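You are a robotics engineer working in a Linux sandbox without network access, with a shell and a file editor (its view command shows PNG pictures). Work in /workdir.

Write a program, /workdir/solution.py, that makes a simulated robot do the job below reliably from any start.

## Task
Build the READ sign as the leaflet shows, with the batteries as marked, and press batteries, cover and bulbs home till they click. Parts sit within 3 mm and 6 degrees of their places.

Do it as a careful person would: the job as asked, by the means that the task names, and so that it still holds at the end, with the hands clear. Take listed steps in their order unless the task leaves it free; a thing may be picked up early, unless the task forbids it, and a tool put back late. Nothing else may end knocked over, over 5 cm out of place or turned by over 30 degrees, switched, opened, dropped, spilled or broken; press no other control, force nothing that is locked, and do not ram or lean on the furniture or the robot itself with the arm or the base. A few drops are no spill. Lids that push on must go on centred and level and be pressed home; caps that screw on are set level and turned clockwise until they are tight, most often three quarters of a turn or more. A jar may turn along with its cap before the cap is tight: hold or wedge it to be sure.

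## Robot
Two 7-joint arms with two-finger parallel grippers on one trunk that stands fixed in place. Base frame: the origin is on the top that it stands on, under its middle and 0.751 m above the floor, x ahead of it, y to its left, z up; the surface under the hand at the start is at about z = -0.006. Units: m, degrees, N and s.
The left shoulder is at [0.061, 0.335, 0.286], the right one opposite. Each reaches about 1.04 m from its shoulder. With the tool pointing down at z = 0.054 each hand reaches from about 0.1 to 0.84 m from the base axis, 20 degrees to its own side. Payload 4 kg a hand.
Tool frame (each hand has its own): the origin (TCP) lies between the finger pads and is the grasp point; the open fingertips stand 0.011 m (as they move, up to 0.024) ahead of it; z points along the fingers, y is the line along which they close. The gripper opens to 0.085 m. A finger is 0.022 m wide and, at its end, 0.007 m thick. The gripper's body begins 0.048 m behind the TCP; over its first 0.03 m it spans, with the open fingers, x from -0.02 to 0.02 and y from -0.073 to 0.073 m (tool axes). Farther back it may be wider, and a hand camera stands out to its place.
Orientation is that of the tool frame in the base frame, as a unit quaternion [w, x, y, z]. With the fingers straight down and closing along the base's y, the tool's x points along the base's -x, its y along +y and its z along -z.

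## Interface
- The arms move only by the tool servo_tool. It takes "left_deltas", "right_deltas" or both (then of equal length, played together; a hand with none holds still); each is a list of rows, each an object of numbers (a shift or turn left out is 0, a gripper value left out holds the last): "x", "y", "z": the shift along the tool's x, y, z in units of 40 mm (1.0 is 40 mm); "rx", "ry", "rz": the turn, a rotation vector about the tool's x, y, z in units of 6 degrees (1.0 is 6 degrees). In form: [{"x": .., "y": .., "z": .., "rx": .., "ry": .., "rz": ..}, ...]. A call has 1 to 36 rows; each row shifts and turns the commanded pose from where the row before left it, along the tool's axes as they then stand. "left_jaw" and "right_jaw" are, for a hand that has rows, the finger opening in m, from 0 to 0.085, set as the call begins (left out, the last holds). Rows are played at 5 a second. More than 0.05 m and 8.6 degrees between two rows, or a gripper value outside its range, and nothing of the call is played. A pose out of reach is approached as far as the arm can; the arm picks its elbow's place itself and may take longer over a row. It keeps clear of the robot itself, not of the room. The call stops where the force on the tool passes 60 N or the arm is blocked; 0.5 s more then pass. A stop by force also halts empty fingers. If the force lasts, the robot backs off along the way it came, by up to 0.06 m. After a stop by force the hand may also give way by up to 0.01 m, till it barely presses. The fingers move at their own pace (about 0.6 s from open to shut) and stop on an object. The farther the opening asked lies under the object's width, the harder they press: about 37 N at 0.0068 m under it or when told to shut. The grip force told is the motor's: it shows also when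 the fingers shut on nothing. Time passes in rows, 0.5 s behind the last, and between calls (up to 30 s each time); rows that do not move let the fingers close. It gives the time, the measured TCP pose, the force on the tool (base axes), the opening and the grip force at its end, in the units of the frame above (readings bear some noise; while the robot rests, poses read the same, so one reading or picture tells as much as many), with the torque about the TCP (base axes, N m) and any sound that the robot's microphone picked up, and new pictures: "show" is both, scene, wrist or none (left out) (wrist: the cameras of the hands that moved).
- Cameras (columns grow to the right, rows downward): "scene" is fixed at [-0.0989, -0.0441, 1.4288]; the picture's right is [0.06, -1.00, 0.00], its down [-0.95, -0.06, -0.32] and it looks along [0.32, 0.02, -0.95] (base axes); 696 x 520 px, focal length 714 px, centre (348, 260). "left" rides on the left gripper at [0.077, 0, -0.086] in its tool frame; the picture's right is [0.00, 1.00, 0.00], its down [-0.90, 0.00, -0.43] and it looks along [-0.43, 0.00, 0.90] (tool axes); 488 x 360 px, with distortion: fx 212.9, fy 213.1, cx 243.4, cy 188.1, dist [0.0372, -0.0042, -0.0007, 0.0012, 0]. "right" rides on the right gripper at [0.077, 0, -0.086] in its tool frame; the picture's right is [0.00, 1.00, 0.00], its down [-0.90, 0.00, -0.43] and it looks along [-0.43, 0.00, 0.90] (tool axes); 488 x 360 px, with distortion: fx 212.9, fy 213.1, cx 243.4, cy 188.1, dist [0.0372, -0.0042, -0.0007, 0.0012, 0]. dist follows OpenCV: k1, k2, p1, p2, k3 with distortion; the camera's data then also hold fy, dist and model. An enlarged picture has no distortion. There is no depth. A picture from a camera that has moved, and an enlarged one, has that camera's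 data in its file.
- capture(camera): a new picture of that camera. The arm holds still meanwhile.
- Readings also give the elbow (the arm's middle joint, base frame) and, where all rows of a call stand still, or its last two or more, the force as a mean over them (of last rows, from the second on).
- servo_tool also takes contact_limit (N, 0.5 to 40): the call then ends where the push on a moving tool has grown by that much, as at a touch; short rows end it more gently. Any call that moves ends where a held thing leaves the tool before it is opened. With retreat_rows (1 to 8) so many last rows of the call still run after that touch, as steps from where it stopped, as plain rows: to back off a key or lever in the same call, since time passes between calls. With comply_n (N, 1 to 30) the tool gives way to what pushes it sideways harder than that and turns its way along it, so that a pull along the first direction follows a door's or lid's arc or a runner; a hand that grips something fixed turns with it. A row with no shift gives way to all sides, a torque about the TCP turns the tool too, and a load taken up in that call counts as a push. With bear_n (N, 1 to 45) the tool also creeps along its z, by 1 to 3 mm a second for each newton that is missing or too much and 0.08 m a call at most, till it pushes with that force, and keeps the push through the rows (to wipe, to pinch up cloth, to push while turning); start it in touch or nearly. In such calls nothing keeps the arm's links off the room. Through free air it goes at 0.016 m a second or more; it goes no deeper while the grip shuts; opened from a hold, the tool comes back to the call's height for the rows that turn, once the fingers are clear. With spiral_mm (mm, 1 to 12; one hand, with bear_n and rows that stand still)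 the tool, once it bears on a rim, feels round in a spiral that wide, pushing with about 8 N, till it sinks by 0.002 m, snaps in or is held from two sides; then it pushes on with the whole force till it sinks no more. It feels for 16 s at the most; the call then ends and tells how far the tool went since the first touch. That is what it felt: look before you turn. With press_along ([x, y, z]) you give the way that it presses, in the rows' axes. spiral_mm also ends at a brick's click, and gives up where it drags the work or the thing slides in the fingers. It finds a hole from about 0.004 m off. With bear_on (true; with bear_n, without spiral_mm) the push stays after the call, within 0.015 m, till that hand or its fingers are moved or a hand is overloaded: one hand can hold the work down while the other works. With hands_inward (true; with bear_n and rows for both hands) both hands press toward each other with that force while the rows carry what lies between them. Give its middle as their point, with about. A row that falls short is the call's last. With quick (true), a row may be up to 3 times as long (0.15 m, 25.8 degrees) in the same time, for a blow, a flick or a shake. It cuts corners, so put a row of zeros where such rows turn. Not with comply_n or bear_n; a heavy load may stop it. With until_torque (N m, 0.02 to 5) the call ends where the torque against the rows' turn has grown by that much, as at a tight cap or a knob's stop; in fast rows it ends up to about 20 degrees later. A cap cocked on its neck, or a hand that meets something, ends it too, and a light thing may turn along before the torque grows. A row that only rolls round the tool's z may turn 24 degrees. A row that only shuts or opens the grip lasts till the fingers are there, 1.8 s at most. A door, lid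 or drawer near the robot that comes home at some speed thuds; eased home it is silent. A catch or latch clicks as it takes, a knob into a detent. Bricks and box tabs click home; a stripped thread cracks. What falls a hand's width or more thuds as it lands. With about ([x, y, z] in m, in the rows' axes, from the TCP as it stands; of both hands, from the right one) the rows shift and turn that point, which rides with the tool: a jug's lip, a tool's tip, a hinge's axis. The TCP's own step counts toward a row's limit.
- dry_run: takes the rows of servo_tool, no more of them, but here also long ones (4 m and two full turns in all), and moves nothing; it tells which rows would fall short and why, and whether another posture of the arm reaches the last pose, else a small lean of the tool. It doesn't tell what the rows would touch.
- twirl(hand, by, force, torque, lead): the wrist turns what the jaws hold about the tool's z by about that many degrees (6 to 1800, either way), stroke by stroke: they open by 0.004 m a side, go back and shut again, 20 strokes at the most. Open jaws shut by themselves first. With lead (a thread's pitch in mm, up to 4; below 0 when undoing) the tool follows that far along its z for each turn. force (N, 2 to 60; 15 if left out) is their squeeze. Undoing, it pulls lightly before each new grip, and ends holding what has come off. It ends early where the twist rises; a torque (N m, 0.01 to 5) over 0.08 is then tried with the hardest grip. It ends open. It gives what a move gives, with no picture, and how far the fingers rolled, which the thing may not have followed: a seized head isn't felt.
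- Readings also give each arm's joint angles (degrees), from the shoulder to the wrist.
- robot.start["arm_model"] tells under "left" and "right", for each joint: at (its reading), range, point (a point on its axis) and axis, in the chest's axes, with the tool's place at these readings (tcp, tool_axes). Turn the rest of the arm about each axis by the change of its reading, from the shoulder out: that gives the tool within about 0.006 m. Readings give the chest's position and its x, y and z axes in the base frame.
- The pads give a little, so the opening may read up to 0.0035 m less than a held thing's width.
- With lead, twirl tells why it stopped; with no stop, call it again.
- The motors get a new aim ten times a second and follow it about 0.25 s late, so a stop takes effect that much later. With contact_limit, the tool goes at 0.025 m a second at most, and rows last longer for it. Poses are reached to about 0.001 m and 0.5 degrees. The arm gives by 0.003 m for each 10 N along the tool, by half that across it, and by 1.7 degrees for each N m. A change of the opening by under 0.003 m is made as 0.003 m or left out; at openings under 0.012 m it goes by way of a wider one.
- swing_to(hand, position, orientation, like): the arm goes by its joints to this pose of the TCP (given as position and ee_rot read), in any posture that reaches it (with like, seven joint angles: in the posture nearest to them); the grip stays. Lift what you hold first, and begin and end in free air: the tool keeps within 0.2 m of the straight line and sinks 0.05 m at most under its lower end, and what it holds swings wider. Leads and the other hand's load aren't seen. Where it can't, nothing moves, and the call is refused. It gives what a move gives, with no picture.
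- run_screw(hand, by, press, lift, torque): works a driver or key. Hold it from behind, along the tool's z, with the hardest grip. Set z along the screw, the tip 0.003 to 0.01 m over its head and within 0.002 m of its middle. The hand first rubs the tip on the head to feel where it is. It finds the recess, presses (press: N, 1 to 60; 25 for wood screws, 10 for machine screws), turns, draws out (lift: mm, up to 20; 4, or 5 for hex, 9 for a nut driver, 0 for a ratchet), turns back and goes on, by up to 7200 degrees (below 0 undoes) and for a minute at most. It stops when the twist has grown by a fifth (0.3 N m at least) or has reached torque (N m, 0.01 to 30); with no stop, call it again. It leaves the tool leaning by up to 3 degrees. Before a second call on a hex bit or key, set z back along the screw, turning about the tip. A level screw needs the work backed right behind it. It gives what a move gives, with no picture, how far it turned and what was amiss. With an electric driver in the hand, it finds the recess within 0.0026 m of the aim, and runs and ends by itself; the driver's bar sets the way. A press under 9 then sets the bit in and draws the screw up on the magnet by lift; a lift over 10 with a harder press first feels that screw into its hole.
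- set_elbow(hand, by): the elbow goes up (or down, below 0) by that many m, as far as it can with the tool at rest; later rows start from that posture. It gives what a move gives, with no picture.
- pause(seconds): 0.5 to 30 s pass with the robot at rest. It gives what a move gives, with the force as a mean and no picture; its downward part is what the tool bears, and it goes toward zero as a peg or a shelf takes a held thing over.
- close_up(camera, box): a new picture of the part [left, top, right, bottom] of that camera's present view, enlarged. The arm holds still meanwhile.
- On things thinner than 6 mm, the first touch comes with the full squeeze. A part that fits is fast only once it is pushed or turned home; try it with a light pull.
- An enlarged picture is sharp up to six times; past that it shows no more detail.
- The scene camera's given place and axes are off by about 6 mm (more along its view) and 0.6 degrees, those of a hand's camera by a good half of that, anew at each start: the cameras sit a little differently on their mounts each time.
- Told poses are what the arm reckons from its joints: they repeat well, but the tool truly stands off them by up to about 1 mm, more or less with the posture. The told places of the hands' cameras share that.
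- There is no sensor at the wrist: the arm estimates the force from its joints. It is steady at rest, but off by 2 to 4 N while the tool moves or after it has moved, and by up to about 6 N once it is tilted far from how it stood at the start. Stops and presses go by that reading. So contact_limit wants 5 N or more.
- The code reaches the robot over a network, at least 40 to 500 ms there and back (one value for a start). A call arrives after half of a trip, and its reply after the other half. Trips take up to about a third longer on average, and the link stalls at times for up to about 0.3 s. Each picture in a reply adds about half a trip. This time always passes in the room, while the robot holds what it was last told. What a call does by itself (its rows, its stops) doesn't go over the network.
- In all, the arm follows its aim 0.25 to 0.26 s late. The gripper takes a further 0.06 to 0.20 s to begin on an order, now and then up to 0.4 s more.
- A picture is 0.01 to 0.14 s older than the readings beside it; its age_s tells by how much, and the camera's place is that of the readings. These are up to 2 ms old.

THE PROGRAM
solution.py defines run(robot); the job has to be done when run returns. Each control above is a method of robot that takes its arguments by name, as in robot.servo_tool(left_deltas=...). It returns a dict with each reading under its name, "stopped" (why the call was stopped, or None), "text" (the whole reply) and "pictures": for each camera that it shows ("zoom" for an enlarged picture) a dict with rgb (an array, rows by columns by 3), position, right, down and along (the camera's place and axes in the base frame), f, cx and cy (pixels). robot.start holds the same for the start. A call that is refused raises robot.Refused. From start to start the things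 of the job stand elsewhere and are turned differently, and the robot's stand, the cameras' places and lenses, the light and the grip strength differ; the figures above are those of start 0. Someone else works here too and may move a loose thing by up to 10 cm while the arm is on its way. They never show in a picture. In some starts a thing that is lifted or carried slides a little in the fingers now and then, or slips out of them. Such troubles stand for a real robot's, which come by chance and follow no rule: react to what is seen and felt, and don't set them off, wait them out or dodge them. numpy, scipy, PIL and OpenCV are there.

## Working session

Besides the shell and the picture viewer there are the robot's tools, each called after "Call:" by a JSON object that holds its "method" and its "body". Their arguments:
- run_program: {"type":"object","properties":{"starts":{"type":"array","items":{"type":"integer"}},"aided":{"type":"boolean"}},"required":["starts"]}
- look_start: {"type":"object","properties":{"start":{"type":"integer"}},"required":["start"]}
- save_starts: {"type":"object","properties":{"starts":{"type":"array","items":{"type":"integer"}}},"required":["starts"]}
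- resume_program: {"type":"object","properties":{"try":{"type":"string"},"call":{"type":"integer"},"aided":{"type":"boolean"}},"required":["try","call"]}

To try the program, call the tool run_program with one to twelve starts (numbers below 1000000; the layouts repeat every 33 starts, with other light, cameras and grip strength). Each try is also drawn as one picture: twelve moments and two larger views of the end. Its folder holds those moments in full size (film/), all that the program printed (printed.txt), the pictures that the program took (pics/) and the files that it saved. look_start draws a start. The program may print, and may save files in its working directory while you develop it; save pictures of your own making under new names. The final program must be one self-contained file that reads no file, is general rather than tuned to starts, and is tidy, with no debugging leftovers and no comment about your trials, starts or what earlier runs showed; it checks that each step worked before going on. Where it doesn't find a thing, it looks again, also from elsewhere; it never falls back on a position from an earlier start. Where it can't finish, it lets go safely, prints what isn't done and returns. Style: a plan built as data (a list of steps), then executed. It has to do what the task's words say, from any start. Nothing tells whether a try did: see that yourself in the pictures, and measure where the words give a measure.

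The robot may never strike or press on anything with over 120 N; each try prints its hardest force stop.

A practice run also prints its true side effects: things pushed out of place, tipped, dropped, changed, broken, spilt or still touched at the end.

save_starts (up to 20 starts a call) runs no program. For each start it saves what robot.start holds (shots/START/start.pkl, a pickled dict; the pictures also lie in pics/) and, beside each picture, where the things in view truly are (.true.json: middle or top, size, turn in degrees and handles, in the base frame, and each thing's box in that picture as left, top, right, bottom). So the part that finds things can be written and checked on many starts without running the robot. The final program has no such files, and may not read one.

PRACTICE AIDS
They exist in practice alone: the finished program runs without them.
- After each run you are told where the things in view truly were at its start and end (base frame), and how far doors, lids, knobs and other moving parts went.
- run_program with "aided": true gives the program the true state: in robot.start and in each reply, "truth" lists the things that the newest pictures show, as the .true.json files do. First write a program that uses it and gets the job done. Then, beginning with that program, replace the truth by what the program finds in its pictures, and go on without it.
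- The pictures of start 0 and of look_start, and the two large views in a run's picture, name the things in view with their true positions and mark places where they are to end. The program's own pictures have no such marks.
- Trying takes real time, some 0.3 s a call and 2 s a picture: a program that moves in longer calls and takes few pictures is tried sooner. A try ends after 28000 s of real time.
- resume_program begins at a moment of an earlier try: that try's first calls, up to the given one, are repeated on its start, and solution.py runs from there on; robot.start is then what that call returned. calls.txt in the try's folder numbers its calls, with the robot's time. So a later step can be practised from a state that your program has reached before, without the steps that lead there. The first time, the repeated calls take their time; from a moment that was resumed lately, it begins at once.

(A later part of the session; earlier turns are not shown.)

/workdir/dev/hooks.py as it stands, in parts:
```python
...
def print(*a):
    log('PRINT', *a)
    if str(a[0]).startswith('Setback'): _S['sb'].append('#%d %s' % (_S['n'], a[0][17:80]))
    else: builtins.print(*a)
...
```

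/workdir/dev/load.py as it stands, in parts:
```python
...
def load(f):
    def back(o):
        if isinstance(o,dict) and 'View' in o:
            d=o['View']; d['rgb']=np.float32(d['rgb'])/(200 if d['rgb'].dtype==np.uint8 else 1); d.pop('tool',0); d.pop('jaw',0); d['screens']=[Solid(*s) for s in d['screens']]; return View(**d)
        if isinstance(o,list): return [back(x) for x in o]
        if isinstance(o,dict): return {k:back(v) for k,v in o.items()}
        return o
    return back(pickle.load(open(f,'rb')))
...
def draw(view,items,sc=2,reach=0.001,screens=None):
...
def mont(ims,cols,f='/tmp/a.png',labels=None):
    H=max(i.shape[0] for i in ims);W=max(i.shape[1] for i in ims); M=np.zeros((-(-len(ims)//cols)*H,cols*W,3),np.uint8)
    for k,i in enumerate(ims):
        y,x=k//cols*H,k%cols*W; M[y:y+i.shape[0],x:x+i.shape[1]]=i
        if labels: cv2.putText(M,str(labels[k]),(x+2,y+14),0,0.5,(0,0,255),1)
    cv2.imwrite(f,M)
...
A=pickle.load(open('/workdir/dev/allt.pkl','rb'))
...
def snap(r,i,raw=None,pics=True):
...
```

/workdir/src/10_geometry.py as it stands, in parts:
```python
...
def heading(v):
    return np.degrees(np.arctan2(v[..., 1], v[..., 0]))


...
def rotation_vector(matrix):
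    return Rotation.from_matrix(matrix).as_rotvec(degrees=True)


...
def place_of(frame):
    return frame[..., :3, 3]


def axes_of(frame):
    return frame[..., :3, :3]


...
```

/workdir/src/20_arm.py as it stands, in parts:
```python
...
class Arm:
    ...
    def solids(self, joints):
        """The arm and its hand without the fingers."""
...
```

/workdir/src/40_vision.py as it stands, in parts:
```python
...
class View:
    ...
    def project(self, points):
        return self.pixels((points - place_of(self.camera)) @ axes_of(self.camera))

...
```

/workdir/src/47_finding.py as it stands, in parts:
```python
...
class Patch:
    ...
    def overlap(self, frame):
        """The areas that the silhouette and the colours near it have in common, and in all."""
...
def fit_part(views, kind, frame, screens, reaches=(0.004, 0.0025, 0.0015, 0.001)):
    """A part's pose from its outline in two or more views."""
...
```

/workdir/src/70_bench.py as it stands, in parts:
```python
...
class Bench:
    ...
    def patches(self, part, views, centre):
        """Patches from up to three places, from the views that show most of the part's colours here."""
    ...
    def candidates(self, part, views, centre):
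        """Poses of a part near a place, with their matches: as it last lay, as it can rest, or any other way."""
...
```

```bash
cd /workdir && cat src/40_vision.py src/47_finding.py; cat dev/load.py
```

```text
# ---------------------------------------------------------------- pictures

# Hue, hue tolerance and least saturation of the kit's colours under white light.
COLOURS = {"pink": (338, 17, 0.22), "yellow": (51, 9.5, 0.46), "teal": (180, 18, 0.33),
           "purple": (276, 19, 0.25), "green": (132, 24, 0.3), "red": (5, 13, 0.55)}


def ramp(value, low, high):
    return np.clip((value - low) / (high - low), 0, 1)


def hue_saturation_value(rgb):
    return np.moveaxis(cv2.cvtColor(np.float32(rgb), cv2.COLOR_RGB2HSV), -1, 0)


def likeness(rgb, colour):
    """How much each pixel has this colour, from 0 to 1; for "dark" a measure without scale."""
    if colour == "dark":
        return -np.log(rgb[..., 2] + 0.04)
    hue, saturation, value = hue_saturation_value(rgb)
    middle, tolerance, least = COLOURS[colour]
    off = np.abs((hue - middle + 180) % 360 - 180)
    return (ramp(off, 1.25 * tolerance, 0.75 * tolerance) * ramp(saturation, least - 0.06, least + 0.06)
            * ramp(value, 0.03, 0.08))


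@dataclass
class Crease:
    """A sharp edge that shows within an outline while the camera sees all of these faces."""
    start: np.ndarray
    end: np.ndarray
    faces: tuple


@dataclass
class Piece:
    """A convex piece of a thing, in one colour (None for bare metal or wood)."""
    points: np.ndarray
    colour: str
    back_only: bool = False
    creases: list = field(default_factory=list)

    @classmethod
    def box(cls, low, high, colour):
        return cls(combinations(*zip(low, high)).T, colour)

    @classmethod
    def turned(cls, profile, colour):
        """A round piece, from pairs of radius and z in mm."""
        return cls(np.vstack([circle(radius) + z * Z for radius, z in profile]) / 1000, colour)


def far_to_near(pieces, seen_at):
    """The pieces that show, in the order of painting. They are listed from +z to -z."""
    if dot(place_of(seen_at), seen_at[:3, 2]) > 0:
        return pieces
    return [piece for piece in pieces[::-1] if not piece.back_only]


def paint(canvas, pixels, value):
    cv2.fillConvexPoly(canvas, cv2.convexHull(np.int32(16 * pixels.clip(-2e3, 2e3))), value, shift=4)


def in_sight(eyes, points, solids, margin=0.001):
    """Whether the lines from the points to the eyes pass all solids."""
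    shares = np.linspace(0.08, 0.95, 36)[:, None] ** 2
    line = points[..., None, :] + (eyes - points)[..., None, :] * shares
    balls = np.concatenate([line, np.zeros(line.shape[:-1] + (1,))], -1)
    return clearance(balls, solids, abs(margin) + 0.001) > margin


@dataclass(eq=False)
class View:
    """A picture without distortion, from a hand's camera."""
    hand: str
    rgb: np.ndarray
    focus: float
    centre: np.ndarray
    camera: np.ndarray
    screens: list
    masks: dict = field(default_factory=dict)

    def pixels(self, points):
        """Columns and rows of points in the camera's frame."""
        return self.focus * points[..., :2] / np.maximum(points[..., 2:], 1e-3) + self.centre

    def project(self, points):
        return self.pixels((points - place_of(self.camera)) @ axes_of(self.camera))

    def shows(self, pixels, border=0):
        return np.all((pixels > border) & (pixels < np.array(self.rgb.shape[1::-1]) - 1 - border), -1)

    def colours_at(self, pixels):
        return cv2.remap(self.rgb, np.float32(pixels), None, cv2.INTER_CUBIC,
                         borderMode=cv2.BORDER_REPLICATE).clip(0)

    def rays(self, pixels):
        flat = (pixels - self.centre) / self.focus
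        return unit(np.concatenate([flat, np.ones(flat.shape[:-1] + (1,))], -1) @ axes_of(self.camera).T)

    def kernel(self, length):
        """A square of pixels that is about this long on the bench."""
        return np.ones([int(length * self.focus / max(self.camera[2, 3], 0.12)) | 1] * 2, np.uint8)

    def mask(self, colour):
        """How much each pixel has this colour, from 0 to 1."""
        if colour not in self.masks:
            rgb = cv2.GaussianBlur(self.rgb, (0, 0), 0.7)
            if colour == "dark":
                _, saturation, value = hue_saturation_value(rgb)
                around = cv2.morphologyEx(value.copy(), cv2.MORPH_CLOSE, self.kernel(0.07))
                self.masks[colour] = (ramp(value / around.clip(0.15, 0.55), 0.88, 0.6)
                                      * ramp(saturation * value, 0.12, 0.08))
            else:
                self.masks[colour] = cv2.morphologyEx(likeness(rgb, colour), cv2.MORPH_CLOSE, self.kernel(0.005))
        return self.masks[colour]

    def outline(self, pieces, seen_at):
        """Points round the pieces (in their own frame), outward directions in the picture, colours."""
        hulls, rims = [], []
        for piece in far_to_near(pieces, seen_at):
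            flat = self.pixels(apply(seen_at, piece.points))
            order = cv2.convexHull(np.float32(flat), returnPoints=False)[:, 0]
            loop = np.r_[order, order[0]]
            sides = np.diff(flat[loop], axis=0)
            outward = unit(sides[:, ::-1] * [1, -1])
            hulls.append((outward, dot(outward, flat[order])))
            walked = np.r_[0, np.cumsum(norm(sides))]
            count = int(np.clip(walked[-1] / 5, 12, 90))
            stations = (np.arange(count) + 0.5) * walked[-1] / count
            side = np.clip(np.searchsorted(walked, stations) - 1, 0, len(sides) - 1)
            share = ((stations - walked[side]) / np.maximum(norm(sides[side]), 1e-9))[:, None]
            points = piece.points[loop[side]] * (1 - share) + piece.points[loop[side + 1]] * share
            rims.append((points, outward[side], piece.colour))
        for i, (points, outward, colour) in enumerate(rims):
            flat = self.pixels(apply(seen_at, points))
            free = self.shows(flat, 4)
            for normals, offsets in hulls[:i]:
                free &= ((flat + 2 * outward) @ normals.T - offsets).max(1) > 1
            for normals, offsets in hulls[i + 1:]:
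                free &= (flat @ normals.T - offsets).max(1) > 1
            if free.any():
                yield points[free], outward[free], colour
        eye = place_of(inverse(seen_at))
        for crease in (crease for piece in pieces for crease in piece.creases):
            if all(angle_between(eye - crease.start, face) < 82 for face in crease.faces):
                run = np.diff(self.pixels(apply(seen_at, np.array([crease.start, crease.end]))), axis=0)
                points = np.linspace(crease.start, crease.end, int(np.clip(norm(run[0]) / 8, 4, 36)))[1:-1]
                points = points[self.shows(self.pixels(apply(seen_at, points)), 4)]
                yield points, unit(run[:, ::-1] * [1, -1]).repeat(len(points), 0), None

    def edges(self, pieces, seen_at, reach, screens):
        """Model points, edge pixels found within reach of them, directions; and the share found."""
        found, wanted = [np.zeros((0, 7))], 0
        for points, outward, colour in self.outline(pieces, seen_at):
            clear = in_sight(place_of(self.camera), apply(self.camera @ seen_at, points), screens)
            if not clear.any():
                continue
            points, outward = points[clear], outward[clear]
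            local = apply(seen_at, points)
            span = max(2.0, reach * self.focus / local[:, 2].mean())
            steps = np.arange(-span - 3, span + 3.01, 0.5)
            middle = self.pixels(local)
            line = middle[:, None] + steps[:, None] * outward[:, None]
            strip = np.mean([self.colours_at(line + aside * outward[:, None, ::-1] * [1, -1])
                             for aside in (-1.5, 0, 1.5)], 0)
            slope = 2 * norm(ndimage.gaussian_filter1d(strip, 1.6, axis=1, order=1))
            drop = np.ones_like(slope)
            if colour:
                inside = ndimage.uniform_filter1d(likeness(strip, colour), 3, axis=1)
                drop = np.roll(inside, 5, 1) - np.roll(inside, -5, 1)
            peak = (slope >= np.roll(slope, 1, 1)) & (slope > np.roll(slope, -1, 1)) & (np.abs(steps) <= span)
            merit = peak * (drop > 0.15) * (slope > 0.012) * drop * np.sqrt(slope) * np.exp(-(steps / span) ** 2)
            best, rows = merit.argmax(1), np.arange(len(points))
            before, top, after = (slope[rows, best + k] for k in (-1, 0, 1))
            offset = steps[best] + 0.25 * (after - before) / np.maximum(2 * top - before - after, 1e-9)
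            found.append(np.hstack([points, middle + offset[:, None] * outward, outward])[merit.max(1) > 0])
            wanted += len(points)
        return np.vstack(found), wanted

    def misses(self, edges, seen_at):
        """By how many pixels the model's points miss their edges."""
        return dot(self.pixels(apply(seen_at, edges[:, :3])) - edges[:, 3:5], edges[:, 5:])


def fit_outlines(sightings, seen_at, spread, reaches):
    """Adjust unknowns, each expected within its spread of 0, till outlines lie on edges.

    sightings lists (view, pieces, screens); seen_at(unknowns) gives, for each, the pieces'
    pose in that camera's frame. Returns the unknowns and, for each outline, the numbers of
    its points that lie on an edge and that should.
    """
    count = len(spread)
    scaled = np.zeros(count + len(sightings))  # the last ones: how much blur has fattened each outline
    for reach in reaches:
        matches = [view.edges(pieces, frame, reach, screens)
                   for (view, pieces, screens), frame in zip(sightings, seen_at(scaled[:count] * spread))]

        def misses(guess):
            return [view.misses(edges, frame) + 0.3 * fat for (view, _, _), (edges, _), frame, fat
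                    in zip(sightings, matches, seen_at(guess[:count] * spread), guess[count:])]

        softness = max(0.6, 500 * reach)

        def cost(guess):
            miss = np.concatenate(misses(guess)) / softness
            return np.r_[np.sign(miss) * np.sqrt(np.log1p(miss ** 2)), guess]

        scaled = least_squares(cost, scaled, max_nfev=15, ftol=1e-4).x
    hits = [np.sum(np.abs(miss) < max(1.0, 0.0004 * view.focus / frame[2, 3]))
            for miss, (view, _, _), frame in zip(misses(scaled), sightings, seen_at(scaled[:count] * spread))]
    return scaled[:count] * spread, np.array(hits), np.array([wanted for _, wanted in matches])


# ---------------------------------------------------------------- finding parts in pictures

class Patch:
    """The surroundings of a place in one view, small, to try a part's silhouette against."""
    SIZE = 192
    FRINGE = np.ones((33, 33), np.uint8)

    def __init__(self, view, kind, centre, screens):
        self.kind, eye = kind, place_of(view.camera)
        camera = pose(eye, shortest_turn(view.camera[:3, 2], centre - eye) @ axes_of(view.camera))
        self.from_base = inverse(camera)
        half = 1.15 * kind.radius + 0.012
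        self.focus = (self.SIZE - 1) / 2 / half * norm(centre - eye)
        across = np.linspace(-half, half, self.SIZE)
        points = apply(camera, np.stack(np.broadcast_arrays(across, across[:, None], norm(centre - eye)), -1))
        pixels = np.float32(view.project(points))
        self.masks = [cv2.remap(view.mask(colour), pixels, None, cv2.INTER_LINEAR) for colour in kind.colours]
        coarse = points[2::4, 2::4] - eye
        coarse *= np.minimum(1, (centre[2] + 0.004 - eye[2]) / np.minimum(coarse[..., 2:], -1e-6)).clip(0.5)
        clear = in_sight(eye, eye + coarse, screens + view.screens, 0)
        self.seen = np.uint8(view.shows(pixels) & clear.repeat(4, 0).repeat(4, 1))
        self.share_seen = self.seen[np.hypot(across, across[:, None]) < kind.radius].mean()
        self.coloured = np.sum(self.masks, 0) * self.seen

    def overlap(self, frame):
        """The areas that the silhouette and the colours near it have in common, and in all."""
        seen_at, canvas = self.from_base @ frame, np.zeros_like(self.seen)
        for piece in far_to_near(self.kind.pieces, seen_at):
            local = piece.points @ seen_at[:3, :3].T + seen_at[:3, 3]
            paint(canvas, self.focus * local[:, :2] / local[:, 2:] + (self.SIZE - 1) / 2,
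                  self.kind.colours.index(piece.colour) + 1 if piece.colour else 0)
        fringe = (cv2.dilate(canvas, self.FRINGE) > 0) & (canvas == 0)
        canvas *= self.seen
        common = sum(mask[canvas == i + 1].sum() for i, mask in enumerate(self.masks))
        return common, np.count_nonzero(canvas) + self.coloured[fringe].sum()


def match(patches, frame):
    """How well a pose explains the patches, from 0 to 1."""
    common, total = np.sum([patch.overlap(frame) for patch in patches], 0)
    return common / (total + 60)


def climb(patches, frame, steps):
    """The best matching pose nearby, by ever smaller trial steps; and its match."""
    kind, best = patches[0].kind, match(patches, frame)
    moves = np.diag([kind.radius] * 3 + [80] * 3)[:5 if kind.is_round else 6]
    for step, tried in [(steps[-1] / 2, moves[:3])] + [(step, moves) for step in steps]:
        for _ in range(6):
            before = best
            for move in np.vstack([tried, -tried]):
                trial = nudged(frame, step * move)
                if (score := match(patches, trial)) > best:
                    frame, best = trial, score
            if best < before + 0.002:
                break
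    return frame, best


def distinct(kind, found, count, angle):
    """The best of a list of (pose, match) that are turned this far from each other."""
    chosen = []
    for frame, score in sorted(found, key=lambda pair: -pair[1]):
        if all(gap(kind.nearest_alike(frame, other), other)[1] > angle for other, _ in chosen):
            chosen.append((frame, score))
            if len(chosen) == count:
                break
    return chosen


def search_poses(patches, centre, orientations):
    """Well matching poses near a place, starting from these orientations; each with its match."""
    kind = patches[0].kind
    starts = distinct(kind, [(frame, match(patches, frame)) for frame in pose(centre, orientations)], 8, 35)
    rough = distinct(kind, [climb(patches, frame, (0.2, 0.1)) for frame, _ in starts], 4, 15)
    return [climb(patches, frame, (0.05, 0.025)) for frame, _ in rough]


def resting_orientations(kind):
    return np.vstack([turn(Z, ALL_ROUND) @ axes for axes, _ in kind.rests])


def all_orientations(kind):
    spins = turn(Z, np.arange(0, 360 / len(kind.spins), 24))
    return (shortest_turn(Z, sphere(1, 110)[1:])[:, None] @ spins).reshape(-1, 3, 3)


def blob_rays(view, kind, known):
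    """Directions in which a view shows a kind's colours, other than on the known (pieces, pose)."""
    mask = np.uint8(sum(view.mask(colour) for colour in kind.colours) > 0.5)
    taken = np.zeros_like(mask)
    for pieces, frame in known:
        for piece in pieces:
            local = apply(inverse(view.camera) @ frame, piece.points)
            if piece.colour in kind.colours and local[:, 2].min() > 0.02:
                paint(taken, view.pixels(local), 1)
    mask[cv2.dilate(taken, view.kernel(0.003)) > 0] = 0
    mask = cv2.morphologyEx(mask, cv2.MORPH_OPEN, view.kernel(0.006))
    _, _, stats, middles = cv2.connectedComponentsWithStats(mask)
    large = stats[1:, cv2.CC_STAT_AREA] > view.kernel(0.3 * kind.radius).size
    return view.rays(middles[1:][large])


def crossings(views, kind, known):
    """Places where two views agree on a blob of a kind's colours, the surest first."""
    rays = [(place_of(view.camera), ray) for view in views for ray in blob_rays(view, kind, known)]
    found = []
    for (eye, ray), (other_eye, other_ray) in itertools.combinations(rays, 2):
        if norm(eye - other_eye) > 0.03 and angle_between(ray, other_ray) > 8:
            reach = np.linalg.lstsq(np.c_[ray, -other_ray], other_eye - eye, rcond=None)[0]
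            a, b = eye + reach[0] * ray, other_eye + reach[1] * other_ray
            if reach.min() > 0.08 and norm(a - b) < 0.3 * kind.radius:
                found.append((norm(a - b), (a + b) / 2))
    return [place for _, place in sorted(found, key=lambda crossing: crossing[0])]


@dataclass
class Fit:
    """A part's exact pose, with the numbers of its outline's points that lie on an edge and that should."""
    pose: np.ndarray
    hits: np.ndarray
    wanted: np.ndarray

    @property
    def share(self):
        return self.hits.sum() / max(self.wanted.sum(), 20)

    @property
    def support(self):
        return self.hits.sum() - 0.6 * self.wanted.sum()


CAMERA_SPREAD = [0.0004] * 3  # how far a camera may be from its told place
SLIDE_SPREAD = [0.003, 0.003, 1]


def part_spread(kind):
    return [0.005, 0.005, 0.005, 10, 10, 1e-6 if kind.is_round else 10]


def fit_part(views, kind, frame, screens, reaches=(0.004, 0.0025, 0.0015, 0.001)):
    """A part's pose from its outline in two or more views."""
    from_base = inverse(np.array([view.camera for view in views]))
    change, hits, wanted = fit_outlines(
        [(view, kind.pieces, screens + view.screens) for view in views],
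        lambda x: shifted(from_base @ nudged(frame, x), x[6:].reshape(-1, 3)),
        np.array(part_spread(kind) + CAMERA_SPREAD * len(views)), reaches)
    return Fit(nudged(frame, change), hits, wanted)


def fit_held(close, wide, kind, tool, expected, sign, screens):
    """A held part's pose and the sign's, from a close and a wide view of each station; the holding hand's first."""
    pads, count = tool @ pose(0.015 * Z), len(close)
    skew = 3 if kind.is_round else 0.3
    spread = np.r_[0.003, 0.0001, 0.003, skew, 6, skew, SLIDE_SPREAD, 0.001,
                   [0.0001] * 3, CAMERA_SPREAD * (count - 1)]
    from_base = inverse(np.array([view.camera for view in close + wide]))
    patches = [Patch(view, kind, place_of(expected), screens) for view in close]
    results = []
    for start in (expected, climb(patches, expected, (0.1, 0.05, 0.025))[0]):
        held = inverse(pads) @ start
        own = [solid.within(start).grown(0.001) for solid in kind.solids]

        def seen_at(x):
            frames = np.repeat([nudged(pads, x) @ held, shifted(slid(sign, x[6:]), x[9] * Z)], count, 0)
            return shifted(from_base @ frames, np.tile(x[10:].reshape(count, 3), (2, 1)))

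        change, hits, wanted = fit_outlines(
            [(view, kind.pieces, screens + view.screens) for view in close]
            + [(view, DECK_MARKS, screens + own + view.screens) for view in wide],
            seen_at, spread, (0.005, 0.003, 0.002, 0.0012, 0.0008))
        results.append((Fit(nudged(pads, change) @ held, hits[:count], wanted[:count]), slid(sign, change[6:])))
    as_expected, after_sliding = results
    return after_sliding if after_sliding[0].support > as_expected[0].support + 8 else as_expected


import glob,pickle,sys,time
for f in sorted(glob.glob('/workdir/src/*.py')): exec(compile(open(f).read(),f,'exec'))
np.set_printoptions(precision=2,suppress=True,linewidth=200)
def load(f):
    def back(o):
        if isinstance(o,dict) and 'View' in o:
            d=o['View']; d['rgb']=np.float32(d['rgb'])/(200 if d['rgb'].dtype==np.uint8 else 1); d.pop('tool',0); d.pop('jaw',0); d['screens']=[Solid(*s) for s in d['screens']]; return View(**d)
        if isinstance(o,list): return [back(x) for x in o]
        if isinstance(o,dict): return {k:back(v) for k,v in o.items()}
        return o
    return back(pickle.load(open(f,'rb')))
def bgr(rgb): return np.ascontiguousarray((np.clip(rgb,0,1)*255).astype('u1')[...,::-1])
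def draw(view,items,sc=2,reach=0.001,screens=None):
    im=cv2.resize(bgr(view.rgb),None,fx=sc,fy=sc,interpolation=cv2.INTER_CUBIC)
    for pieces,frame in items:
        S=inverse(view.camera)@frame
        for P,_,_ in view.outline(pieces,S):
            for u in view.pixels(apply(S,P)): cv2.circle(im,tuple(np.int32(np.round((u+.5)*sc-.5))),1,(255,0,0),-1)
        if reach:
            e,_=view.edges(pieces,S,reach,view.screens if screens is None else screens)
            for u in e[:,3:5]: cv2.circle(im,tuple(np.int32(np.round((u+.5)*sc-.5))),1,(0,0,255),-1)
    return im
def mont(ims,cols,f='/tmp/a.png',labels=None):
    H=max(i.shape[0] for i in ims);W=max(i.shape[1] for i in ims); M=np.zeros((-(-len(ims)//cols)*H,cols*W,3),np.uint8)
    for k,i in enumerate(ims):
        y,x=k//cols*H,k%cols*W; M[y:y+i.shape[0],x:x+i.shape[1]]=i
        if labels: cv2.putText(M,str(labels[k]),(x+2,y+14),0,0.5,(0,0,255),1)
    cv2.imwrite(f,M)
def ortho(view,O,U,V,nu,nv,s,step=None,u0=0,v0=0,su=1,sv=1):
    a,b=np.meshgrid((np.arange(nu)-nu/2)*s,(np.arange(nv)-nv/2)*s)
    im=bgr(view.colours_at(view.project(np.array(O)+a[...,None]*np.array(U)+b[...,None]*np.array(V))))
    if step:
        ov=im.copy()
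        for k in range(-60,60):
            x=int(round(nu/2+k*step/s)); y=int(round(nv/2+k*step/s)); cv2.line(ov,(x,0),(x,nv),(255,0,0),1); cv2.line(ov,(0,y),(nu,y),(255,0,0),1)
        im=cv2.addWeighted(im,.75,ov,.25,0)
        for k in range(-60,60):
            x=int(round(nu/2+k*step/s)); y=int(round(nv/2+k*step/s))
            cv2.putText(im,'%d'%round((u0+su*k*step)*1000),(x,10),0,0.35,(0,0,255)); cv2.putText(im,'%d'%round((v0+sv*k*step)*1000),(0,y),0,0.35,(0,0,255))
    return im
A=pickle.load(open('/workdir/dev/allt.pkl','rb'))
class R0: pass
def rig_of(k):
    r=R0(); r.start=pickle.load(open(f'/workdir/shots/{k%33}/start.pkl','rb')); return Rig(r)
KINDS={s.kind.name:s.kind for st in PLAN for s in st}
def middle(kind,T): return at(T,-0.007*Z*('bulb' in kind.name))

import io,os,re
SEATS=[s for st in PLAN for s in st]
def rundir(r): return sorted(glob.glob(f'/workdir/runs/*{r}' if 'start' in str(r) else f'/workdir/runs/*_start{r}'))[-1]
def zooms(r): return sorted(glob.glob(rundir(r)+'/pics/*_zoom.png'),key=lambda f:int(os.path.basename(f).split('_')[0]))
def snaps(r):
    out=[]; f=open(rundir(r)+'/snaps.pkl','rb')
    while True:
        try: out.append(pickle.load(f))
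        except EOFError: return out
def snap(r,i,raw=None,pics=True):
    class U(pickle.Unpickler):
        def persistent_load(s,p):
            return {'kind':lambda x:KINDS[x],'seat':lambda x:SEATS[x],'none':lambda x:None,'blank':lambda x:np.zeros(x,'u1'),'class':lambda x:globals()[x]}[p[0]](p[1])
    name,self,a,k=U(io.BytesIO(raw or snaps(r)[i])).load(); Z_=zooms(r) if pics else None
    def fill(o):
        if isinstance(o,View) and o.rgb is None: o.rgb=np.float32(cv2.imread(Z_[o.number])[...,::-1]/255)
        elif isinstance(o,(list,tuple)): [fill(x) for x in o]
    if pics: fill(a)
    return name,self,a
import json
def view_of(r,n,err=None):
    f=zooms(r)[n]; j=json.load(open(f[:-4]+'.json'))
    return View('?',np.float32(cv2.imread(f)[...,::-1]/255),j['f'],np.array([j['cx'],j['cy']])-.5,Rig.told_camera(j),[])
def on_sign(v,sign,screens=[]):
    "re-express the camera in the sign frame, by the marks"
    v.screens=v.screens+screens
    s,_=align_to_sign(v,sign,[0.01,0.3],(0.008,0.006,0.004)); s,sh=align_to_sign(v,s,[0.01,0.5],(0.003,0.002,0.001,0.0007))
    v.camera=inverse(s)@v.camera; v.screens=[x.within(inverse(s)) for x in v.screens]; return sh
class Fake:
    class Refused(Exception): pass
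    def __init__(s,rig): s.rig=rig; rig.robot=s; s.n=0
    def put(s,h,q):
        T=s.rig.arms[h].forward(np.array(q))[2]; st=dict(s.rig.state,stopped=None); st[h+'_position']=place_of(T); st[h+'_ee_rot']=Rotation.from_matrix(axes_of(T)).as_quat(scalar_first=True); st[h+'_joint angles']=q; s.rig.state=st; s.rig.aim[h]=T; return st
    def swing_to(s,hand,position,orientation,like): s.n+=1; return s.put(hand,like)
```

```bash
cd /workdir && cat > /tmp/t1.py <<'E'
exec(open('/workdir/dev/load.py').read())
ims=[]
for S in (74,82):
    name,b,(part,views)=snap(3,S)
    found=b.candidates(part,views,place_of(part.pose))
    for f,s in found:
        fit=fit_part(views,part.kind,f,b.solids(part)); fit=fit_part(views,part.kind,fit.pose,b.solids(part))
        print(S,place_of(f)*1e3,heading(f[:3,2]),s,fit.hits,fit.wanted,fit.support)
    ims+=[draw(v,[(part.kind.pieces,fit_part(views,part.kind,part.pose,b.solids(part)).pose)],1,screens=b.solids(part)) for v in views]
mont(ims,3)
E
python3 /tmp/t1.py
```

```text
74 [266.71 -69.29  61.87] -178.9317533092052 0.6422743113811805 [32 37 17] [45 46 52] 0.20000000000000284
74 [266.01 -70.01  61.17] -1.2722218725854067e-14 0.596452649374713 [44 42 17] [45 45 52] 17.799999999999997
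82 [265.23 -69.23  61.74] -1.2722218725854067e-14 0.7992764112576921 [46 42 16] [47 45 53] 17.0
82 [265.91 -67.41  54.07] 1.9721425411640032 0.5819847204292778 [17 25 14] [55 62 65] -53.2
82 [265.69 -63.31  55.63] 2.940000000000234 0.5787677037533893 [26 23  8] [54 72 76] -64.19999999999999
82 [266.91 -73.82  60.33] 164.06982732197713 0.5409106633930691 [33 36 14] [46 46 52] -3.3999999999999915
```

View /tmp/a.png

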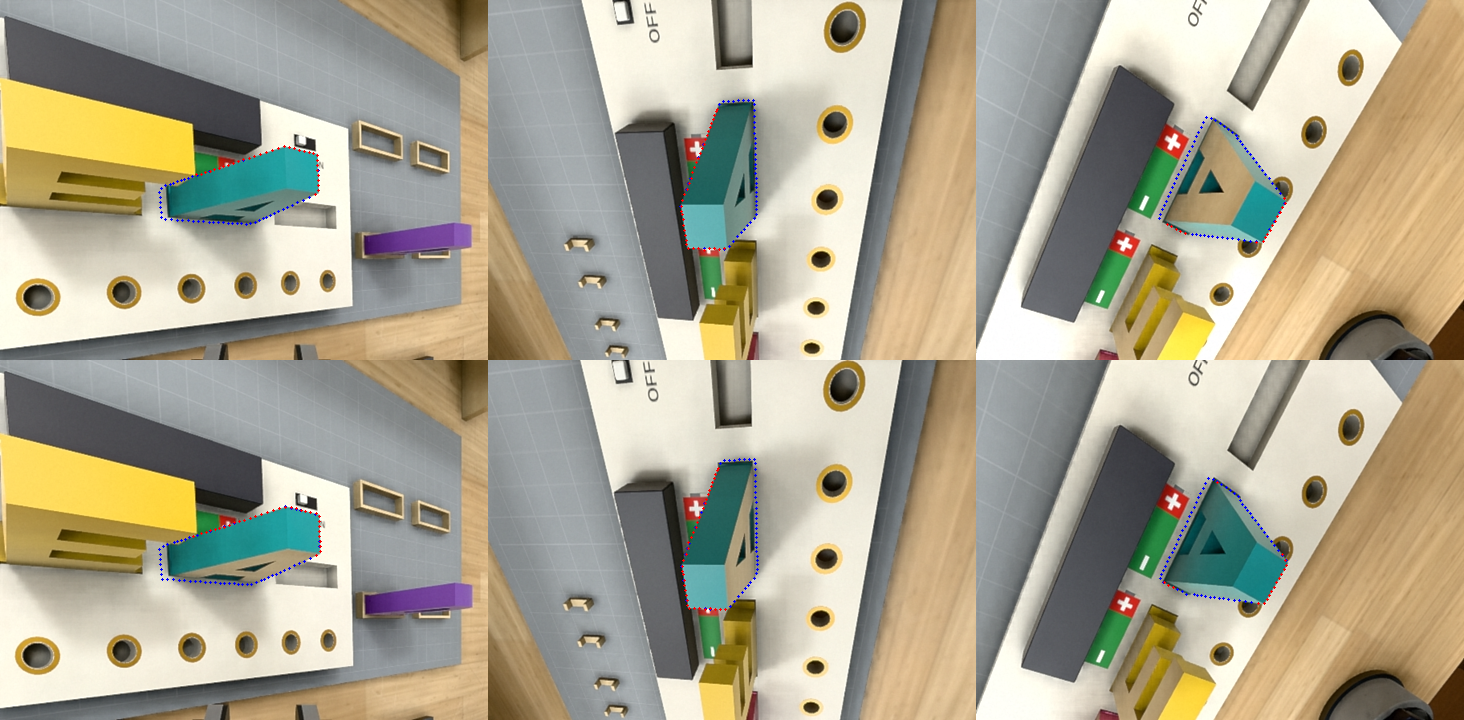

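```bash
cd /workdir && cat > /tmp/t1.py <<'E'
exec(open('/workdir/dev/load.py').read())
ims=[]
for S in (74,):
    name,b,(part,views)=snap(3,S)
    P=b.patches(part,views,place_of(part.pose))
    found=b.candidates(part,views,place_of(part.pose))
    for p in P:
        ims.append(np.dstack([np.uint8(p.coloured*255),np.uint8(p.masks[0]*255),p.seen*100]))
        print([p.overlap(f) for f,s in found])
    for f,s in found:
        fit=fit_part(views,part.kind,f,b.solids(part)); print(place_of(fit.pose)*1e3,rotation_vector(axes_of(fit.pose)@axes_of(f).T))
        for v in views:
            im=draw(v,[(part.kind.pieces,fit.pose)],2,screens=b.solids(part)); c=np.int32(v.project(place_of(f))*2); ims.append(im[c[1]-190:c[1]+190,c[0]-190:c[0]+190])
ims[:3]=[cv2.resize(i,(380,380)) for i in ims[:3]]
mont(ims,3)
for k in range(33):
    print(k,[round(t['turn']) if 'turn' in t else t for n,t in (A[k].items() if isinstance(A[k],dict) else [(t['name'],t) for t in A[k]]) if ' letter' in n or 'sign base' in n],end='; ')
E
python3 /tmp/t1.py | cut -c1-1500
```

```text
[(np.float32(2753.3286), np.float64(3884.25158149004)), (np.float32(2532.7925), np.float64(3055.7879638671875))]
[(np.float32(2239.3477), np.float64(3296.908742904663)), (np.float32(2123.771), np.float64(2513.485397338867))]
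[(np.float32(958.239), np.float64(2024.2192459106445)), (np.float32(986.9445), np.float64(3832.5137588977814))]
[266.51 -69.16  62.08] [-1.19 -0.37 -0.02]
[266.42 -69.27  62.09] [0.35 0.02 0.79]
0 [{'name': 'teal letter', 'centre': [0.369, -0.275, 0.048], 'size': [0.064, 0.018, 0.094], 'yaw': -90.0, 'tilt': 0, 'foot_top_z': [0.001, 0.095], 'box': [241, 72, 283, 90]}, {'name': 'yellow letter', 'centre': [0.368, -0.375, 0.048], 'size': [0.064, 0.018, 0.094], 'yaw': -90.0, 'tilt': 0, 'foot_top_z': [0.001, 0.095], 'box': [160, 70, 219, 89]}, {'name': 'purple letter', 'centre': [0.264, -0.275, 0.048], 'size': [0.064, 0.018, 0.094], 'yaw': -90.0, 'tilt': 0, 'foot_top_z': [0.001, 0.095], 'box': [241, -1, 289, 3]}, {'name': 'pink letter', 'centre': [0.263, -0.375, 0.048], 'size': [0.064, 0.018, 0.094], 'yaw': -90.0, 'tilt': 0, 'foot_top_z': [0.001, 0.095], 'box': [166, -1, 215, 2]}]; 1 [{'name': 'teal letter', 'centre': [0.372, -0.238, 0.048], 'size': [0.064, 0.018, 0.094], 'yaw': -86.0, 'tilt': 0, 'foot_top_z': [0.001, 0.095], 'box': [187, 96, 227, 116]}, {'name': 'yellow letter', 'centre': [0.379, -0.337, 0.048], 'size': [0.064, 0.018, 0.094], 'yaw': -86.0, 'tilt': 0, 'foot_top_z': [0.001, 0.095], 'box': [102, 100, 170, 123]}, {'name': 'purple letter', 'centre': [0.267, -0.245, 0.048], 'size': [0.064, 0.018, 0.094], 'yaw': -86.0, 'tilt': 0, 'foot_top_z': [0.001, 0.095], 'box': [163, -1, 219, 37]}, {'name': 'pink letter', 'centre': [0.275, -0.345, 0.048], 'size': [0.064, 0.018, 0.094], 'yaw': -86.0, 'tilt': 0, 'foot_top_z': [0.001, 0.095], 'box': [74, 0, 153, 42]}]; 2 [{'name': 'teal letter', 'centre': [0.356, -0.284, 0.053], 'size': [0.064, 0.018, 0.094], 'yaw': -92.0, 'ti
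```

View /tmp/a.png

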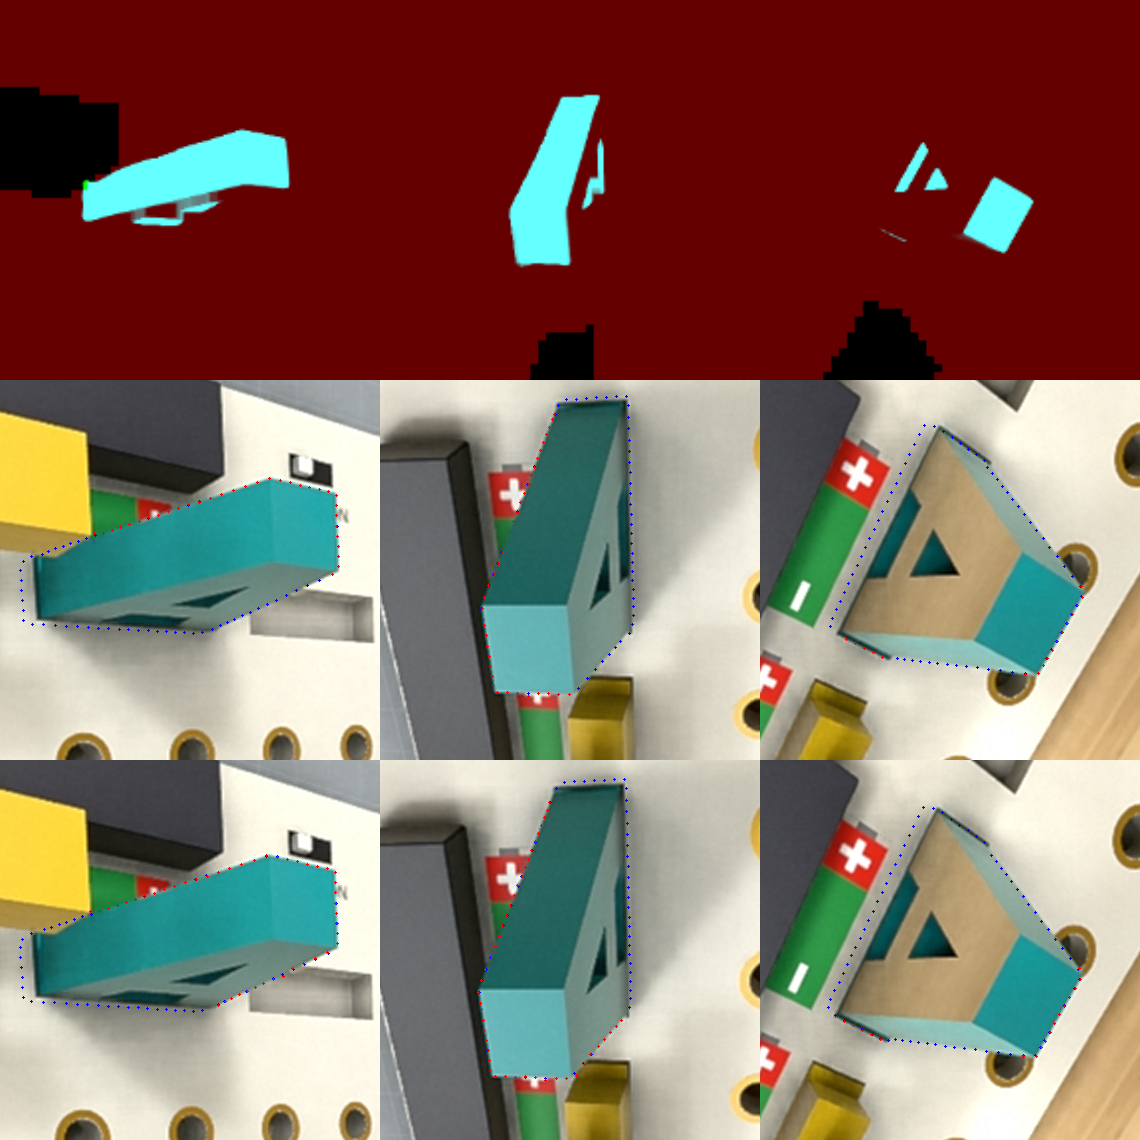

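```bash
cd /workdir && dev/lg 12 | sed -n '/fill seat2/,$p' | head -24 | cut -c1-200; echo ======; dev/lg 25 | sed -n '/#596 /,/#660/p' | grep -v "^ #6[2-4]" | head -90 | cut -c1-260
```

```text
fill seat2
 inspect <cover [478.4 -6.3 8.5] z[117 -19]>
PRINT Setback with the cover: no clear way for the left arm
fill seat2
 inspect <cover [478.4 -6.3 8.5] z[117 -19]>
PRINT Setback with the cover: no clear way for the left arm
fill seat2
 inspect <cover [478.4 -6.3 8.5] z[117 -19]>
PRINT Setback with the cover: no clear way for the left arm
fill seat2
 inspect <cover [478.4 -6.3 8.5] z[117 -19]>
PRINT Setback with the cover: no clear way for the left arm
fill seat2
 inspect <cover [478.4 -6.3 8.5] z[117 -19]>
PRINT Setback with the cover: no clear way for the left arm
fill seat2
 inspect <cover [478.4 -6.3 8.5] z[117 -19]>
PRINT Setback with the cover: no clear way for the left arm
fill seat2
 inspect <cover [478.4 -6.3 8.5] z[117 -19]>
PRINT Setback with the cover: no clear way for the left arm
fill seat2
 inspect <cover [478.4 -6.3 8.5] z[117 -19]>
PRINT Setback with the cover: no clear way for the left arm
======
```

```bash
cd /workdir && dev/lg 12 | grep -B14 -m1 "fill seat2" | cut -c1-200; echo ======; dev/lg 25 | grep -B45 -A12 -m1 "PRINT" | cut -c1-300
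```

```text
 goal_for S27 <battery None> <right lean 0/0 w14+12 tip[ 4.1 -0.2 -0.3] c6.3> . . 0.0033 -> . 0s
 #192 servo r t500 [314.1 -40.8 79.3] F[0.3, -2.0, 1.3] w13.9 
 #193 servo r t501 [314.4 -39.6 76.9] F[-0.4, -1.5, 0.3] w13.9 
 #194 servo r t503 [314.7 -40.3 74.3] F[-0.7, -1.0, 0.2] w13.9 
 #195 servo r t504 [314.1 -40.5 72.3] F[0.3, 0.3, 2.8] w13.9 
 lower <right lean 0/0 w14+12 tip[ 4.1 -0.2 -0.3] c6.3>
 #196 servo r t507 [314.5 -40.6 64.2] F[0.2, -0.5, 0.3] w13.9 TOUCH
 #197 servo r t508 [314.5 -40.6 64.2] F[0.0, -0.9, -0.1] w13.9 
 lower -> 0.0043 0s
 #198 servo r t510 [314.6 -40.4 60.1] F[-2.5, -4.8, 14.7] w13.9 {'bear_n': 14} {'heard': 'snap'}
 let_go <battery None> <right lean 0/0 w14+12 tip[ 4.1 -0.2 -0.3] c6.3>
 #199 servo r t512 [314.5 -40.4 60. ] F[-0.8, -2.0, 2.6] w19.7 {'right_jaw': 0.019} 
 #200 servo r t514 [314.6 -40.5 85.7] F[0.3, -0.8, -1.2] w19.7 
 #201 servo r t515 [314.5 -40.7 90. ] F[1.1, -1.3, 1.0] w19.7 
fill seat2
======
 #570 swing r t1264 [260.6 -70.4 148.7] [ 15 22 -46 120 22 45 10] w18.0 
 #571 servo r t1266 [259.9 -70.7 129. ] F[0.5, 0.7, 2.0] w18.0 
 #572 swing l t1271 [116.3 398.5 371.4] [ -8 -25 0 115 11 103 39] w22.8 
 #573 swing l t1278 [ 0.2 -82.4 463.6] [101 16 -13 60 20 106 -81] w22.8 
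 #574 swing l t1281 [136.4 -84. 104.8] [ 95 58 -19 83 48 94 -97] w22.8 
 #577 swing l t1284 [ 94.4 -87.9 229.5] [ 99 48 -12 70 34 108 -64] w22.8 
 #578 swing l t1291 [114.7 11.4 240. ] [ 54 -4 -44 130 31 39 46] w22.8 
 #579 swing l t1292 [117.7 49.5 272.4] [ 57 -12 -56 136 46 48 62] w22.8 
 fit_held S102 letter A <fit [ 69 100 105]/[ 81 100 105]> in tool [0.2 0.2 0.3] [-0.2 0.4 -0.1] sign [ 0.5 -0.7] -0.04 1s
 goal_for S103 <letter A None> <right lean 0/0 w18+12 tip[-1.2 19.6 -0. ] c0.8> . . 0.0028 -> . 0s
 #584 servo r t1296 [261. -71. 130.4] F[-0.5, 0.1, 1.1] w18.0 
 #585 servo r t1297 [260.8 -71.4 126.8] F[-0.3, 0.8, 1.1] w18.0 
 #586 servo r t1298 [260.8 -71.4 124.2] F[-0.4, -0.5, 1.3] w18.0 
 #587 servo r t1299 [261.2 -70.7 121.6] F[0.7, 0.6, 1.3] w18.0 
 lower <right lean 0/0 w18+12 tip[-1.2 19.6 -0. ] c0.8>
 #588 servo r t1302 [261.7 -71.4 108.7] F[0.0, -0.1, 5.0] w18.0 
 lower -> -0.0002 0s
 #589 servo r t1304 [261.7 -71.4 108.7] F[-0.4, -0.4, 7.0] w18.0 {'bear_n': 8} 
 let_go <letter A None> <right lean 0/0 w18+12 tip[-1.2 19.6 -0. ] c0.8>
 #590 servo r t1305 [261.6 -71.4 108.7] F[0.3, 0.6, 1.6] w22.8 {'right_jaw': 0.023} 
 #591 servo r t1308 [261.9 -71. 156.5] F[1.6, -0.5, -0.4] w22.8 
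fill seat5
 inspect <letter A [261.5 -72.8 64.5] z[ 90 177]>
 #592 swing r t1311 [265.3 -54.6 203.1] [69 28 -1 98 20 79 42] w22.8 
 #595 swing r t1318 [ 302. -117.9 188. ] [-43 17 -77 132 0 27 147] w22.8 
 #598 swing r t1323 [ 306.1 -137.6 175.4] [ 19 25 -1 108 -17 69 75] w22.8 
 track_sign S104 . -> True 0s sign [0.4 0.4 0. ] 0.08
 measure S105 <letter A [261.1 -72.3 65. ] z[90 -3]> . -> True 2s
 review S106 . -> None 0s
 move S107 <letter A [261.1 -72.3 65. ] z[90 -3]> . . -> <right lean 19/19 w18+12 tip[ 2.2 26.1 0. ] c4.6> 0s
 pick <letter A [261.1 -72.3 65. ] z[90 -3]> <right lean 19/19 w18+12 tip[ 2.2 26.1 0. ] c4.6>
 #601 swing l t1332 [270.1 560.8 299.8] [-33 1 14 106 0 72 78] w22.8 
 #602 servo r t1333 [ 306.1 -137.6 175.4] F[-0.5, -0.3, 2.2] w30.0 {'right_jaw': 0.03} 
 #603 swing r t1343 [259.5 -96. 175.5] [ 35 3 2 135 -31 32 -100] w30.0 
 confirm right <letter A [261.1 -72.3 65. ] z[90 -3]>
 review S108 . -> None 0s
 #606 servo r t1346 [260.8 -78.7 129.1] F[-0.5, -0.8, 2.5] w30.0 
 #607 servo r t1348 [260.1 -78.6 114.3] F[0.0, 1.6, 3.0] w30.0 
 #608 servo r t1349 [260.3 -78.6 114.6] F[0.0, 1.6, 3.1] w18.0 {'right_jaw': 0.0} 
 #609 servo r t1350 [260.7 -78.8 129.8] F[0.3, -0.2, 0.1] w18.0 
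 #610 servo r t1353 [260.2 -95.4 176.6] F[0.2, 0.6, 1.3] w18.0 
 insert <letter A None> <right lean 19/19 w18+12 tip[ 2.2 26.1 0. ] c4.6> seat5
 line_up <letter A None> <right lean 19/19 w18+12 tip[ 2.2 26.1 0. ] c4.6> seat5
 goal_for S109 <letter A None> <right lean 19/19 w18+12 tip[ 2.2 26.1 0. ] c4.6> . . 0.0028 -> . 0s
 #611 swing r t1358 [240.2 -74.7 153.9] [ 49 26 0 107 -5 65 -11] w0.0 STOP stopped (right hand): the held thing left the tool
PRINT Setback with the letter A: the right arm stopped on its way: stopped (right hand): the held thing left the tool
 #612 servo r t1360 [240.3 -74.8 154.1] F[0.1, 1.3, 2.9] w0.0 
PRINT Setback with the letter D: the letter A slipped out of the fingers
fill seat6
 #613 swing r t1362 [180. -6.3 245.1] [83 27 -1 91 17 88 3] w0.0 
 #615 swing r t1369 [ 213.9 -130.7 257. ] [ 60 -18 0 134 8 45 116] w0.0 
 #617 swing r t1378 [270.3 -77.4 260.8] [ 38 15 0 99 -11 78 -35] w0.0 
 review S110 . -> None 0s
 discover S111 . -> None <letter A [230.7 -76.9 77.9] z[ 91 -67]> 3s
 inspect <letter D [ 231.2 -278.1 48.5] z[ 89 178]>
 #619 swing r t1386 [ 234.7 -259.5 187.5] [ 58 8 -3 134 26 62 43] w0.0 
 #622 swing r t1395 [ 268.9 -347. 160.4] [ -45 17 4 136 -34 58 -103] w0.0 
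 #625 swing r t1399 [ 306.9 -222. 144.7] [ 20 31 1 107 -3 72 -135] w0.0 
```

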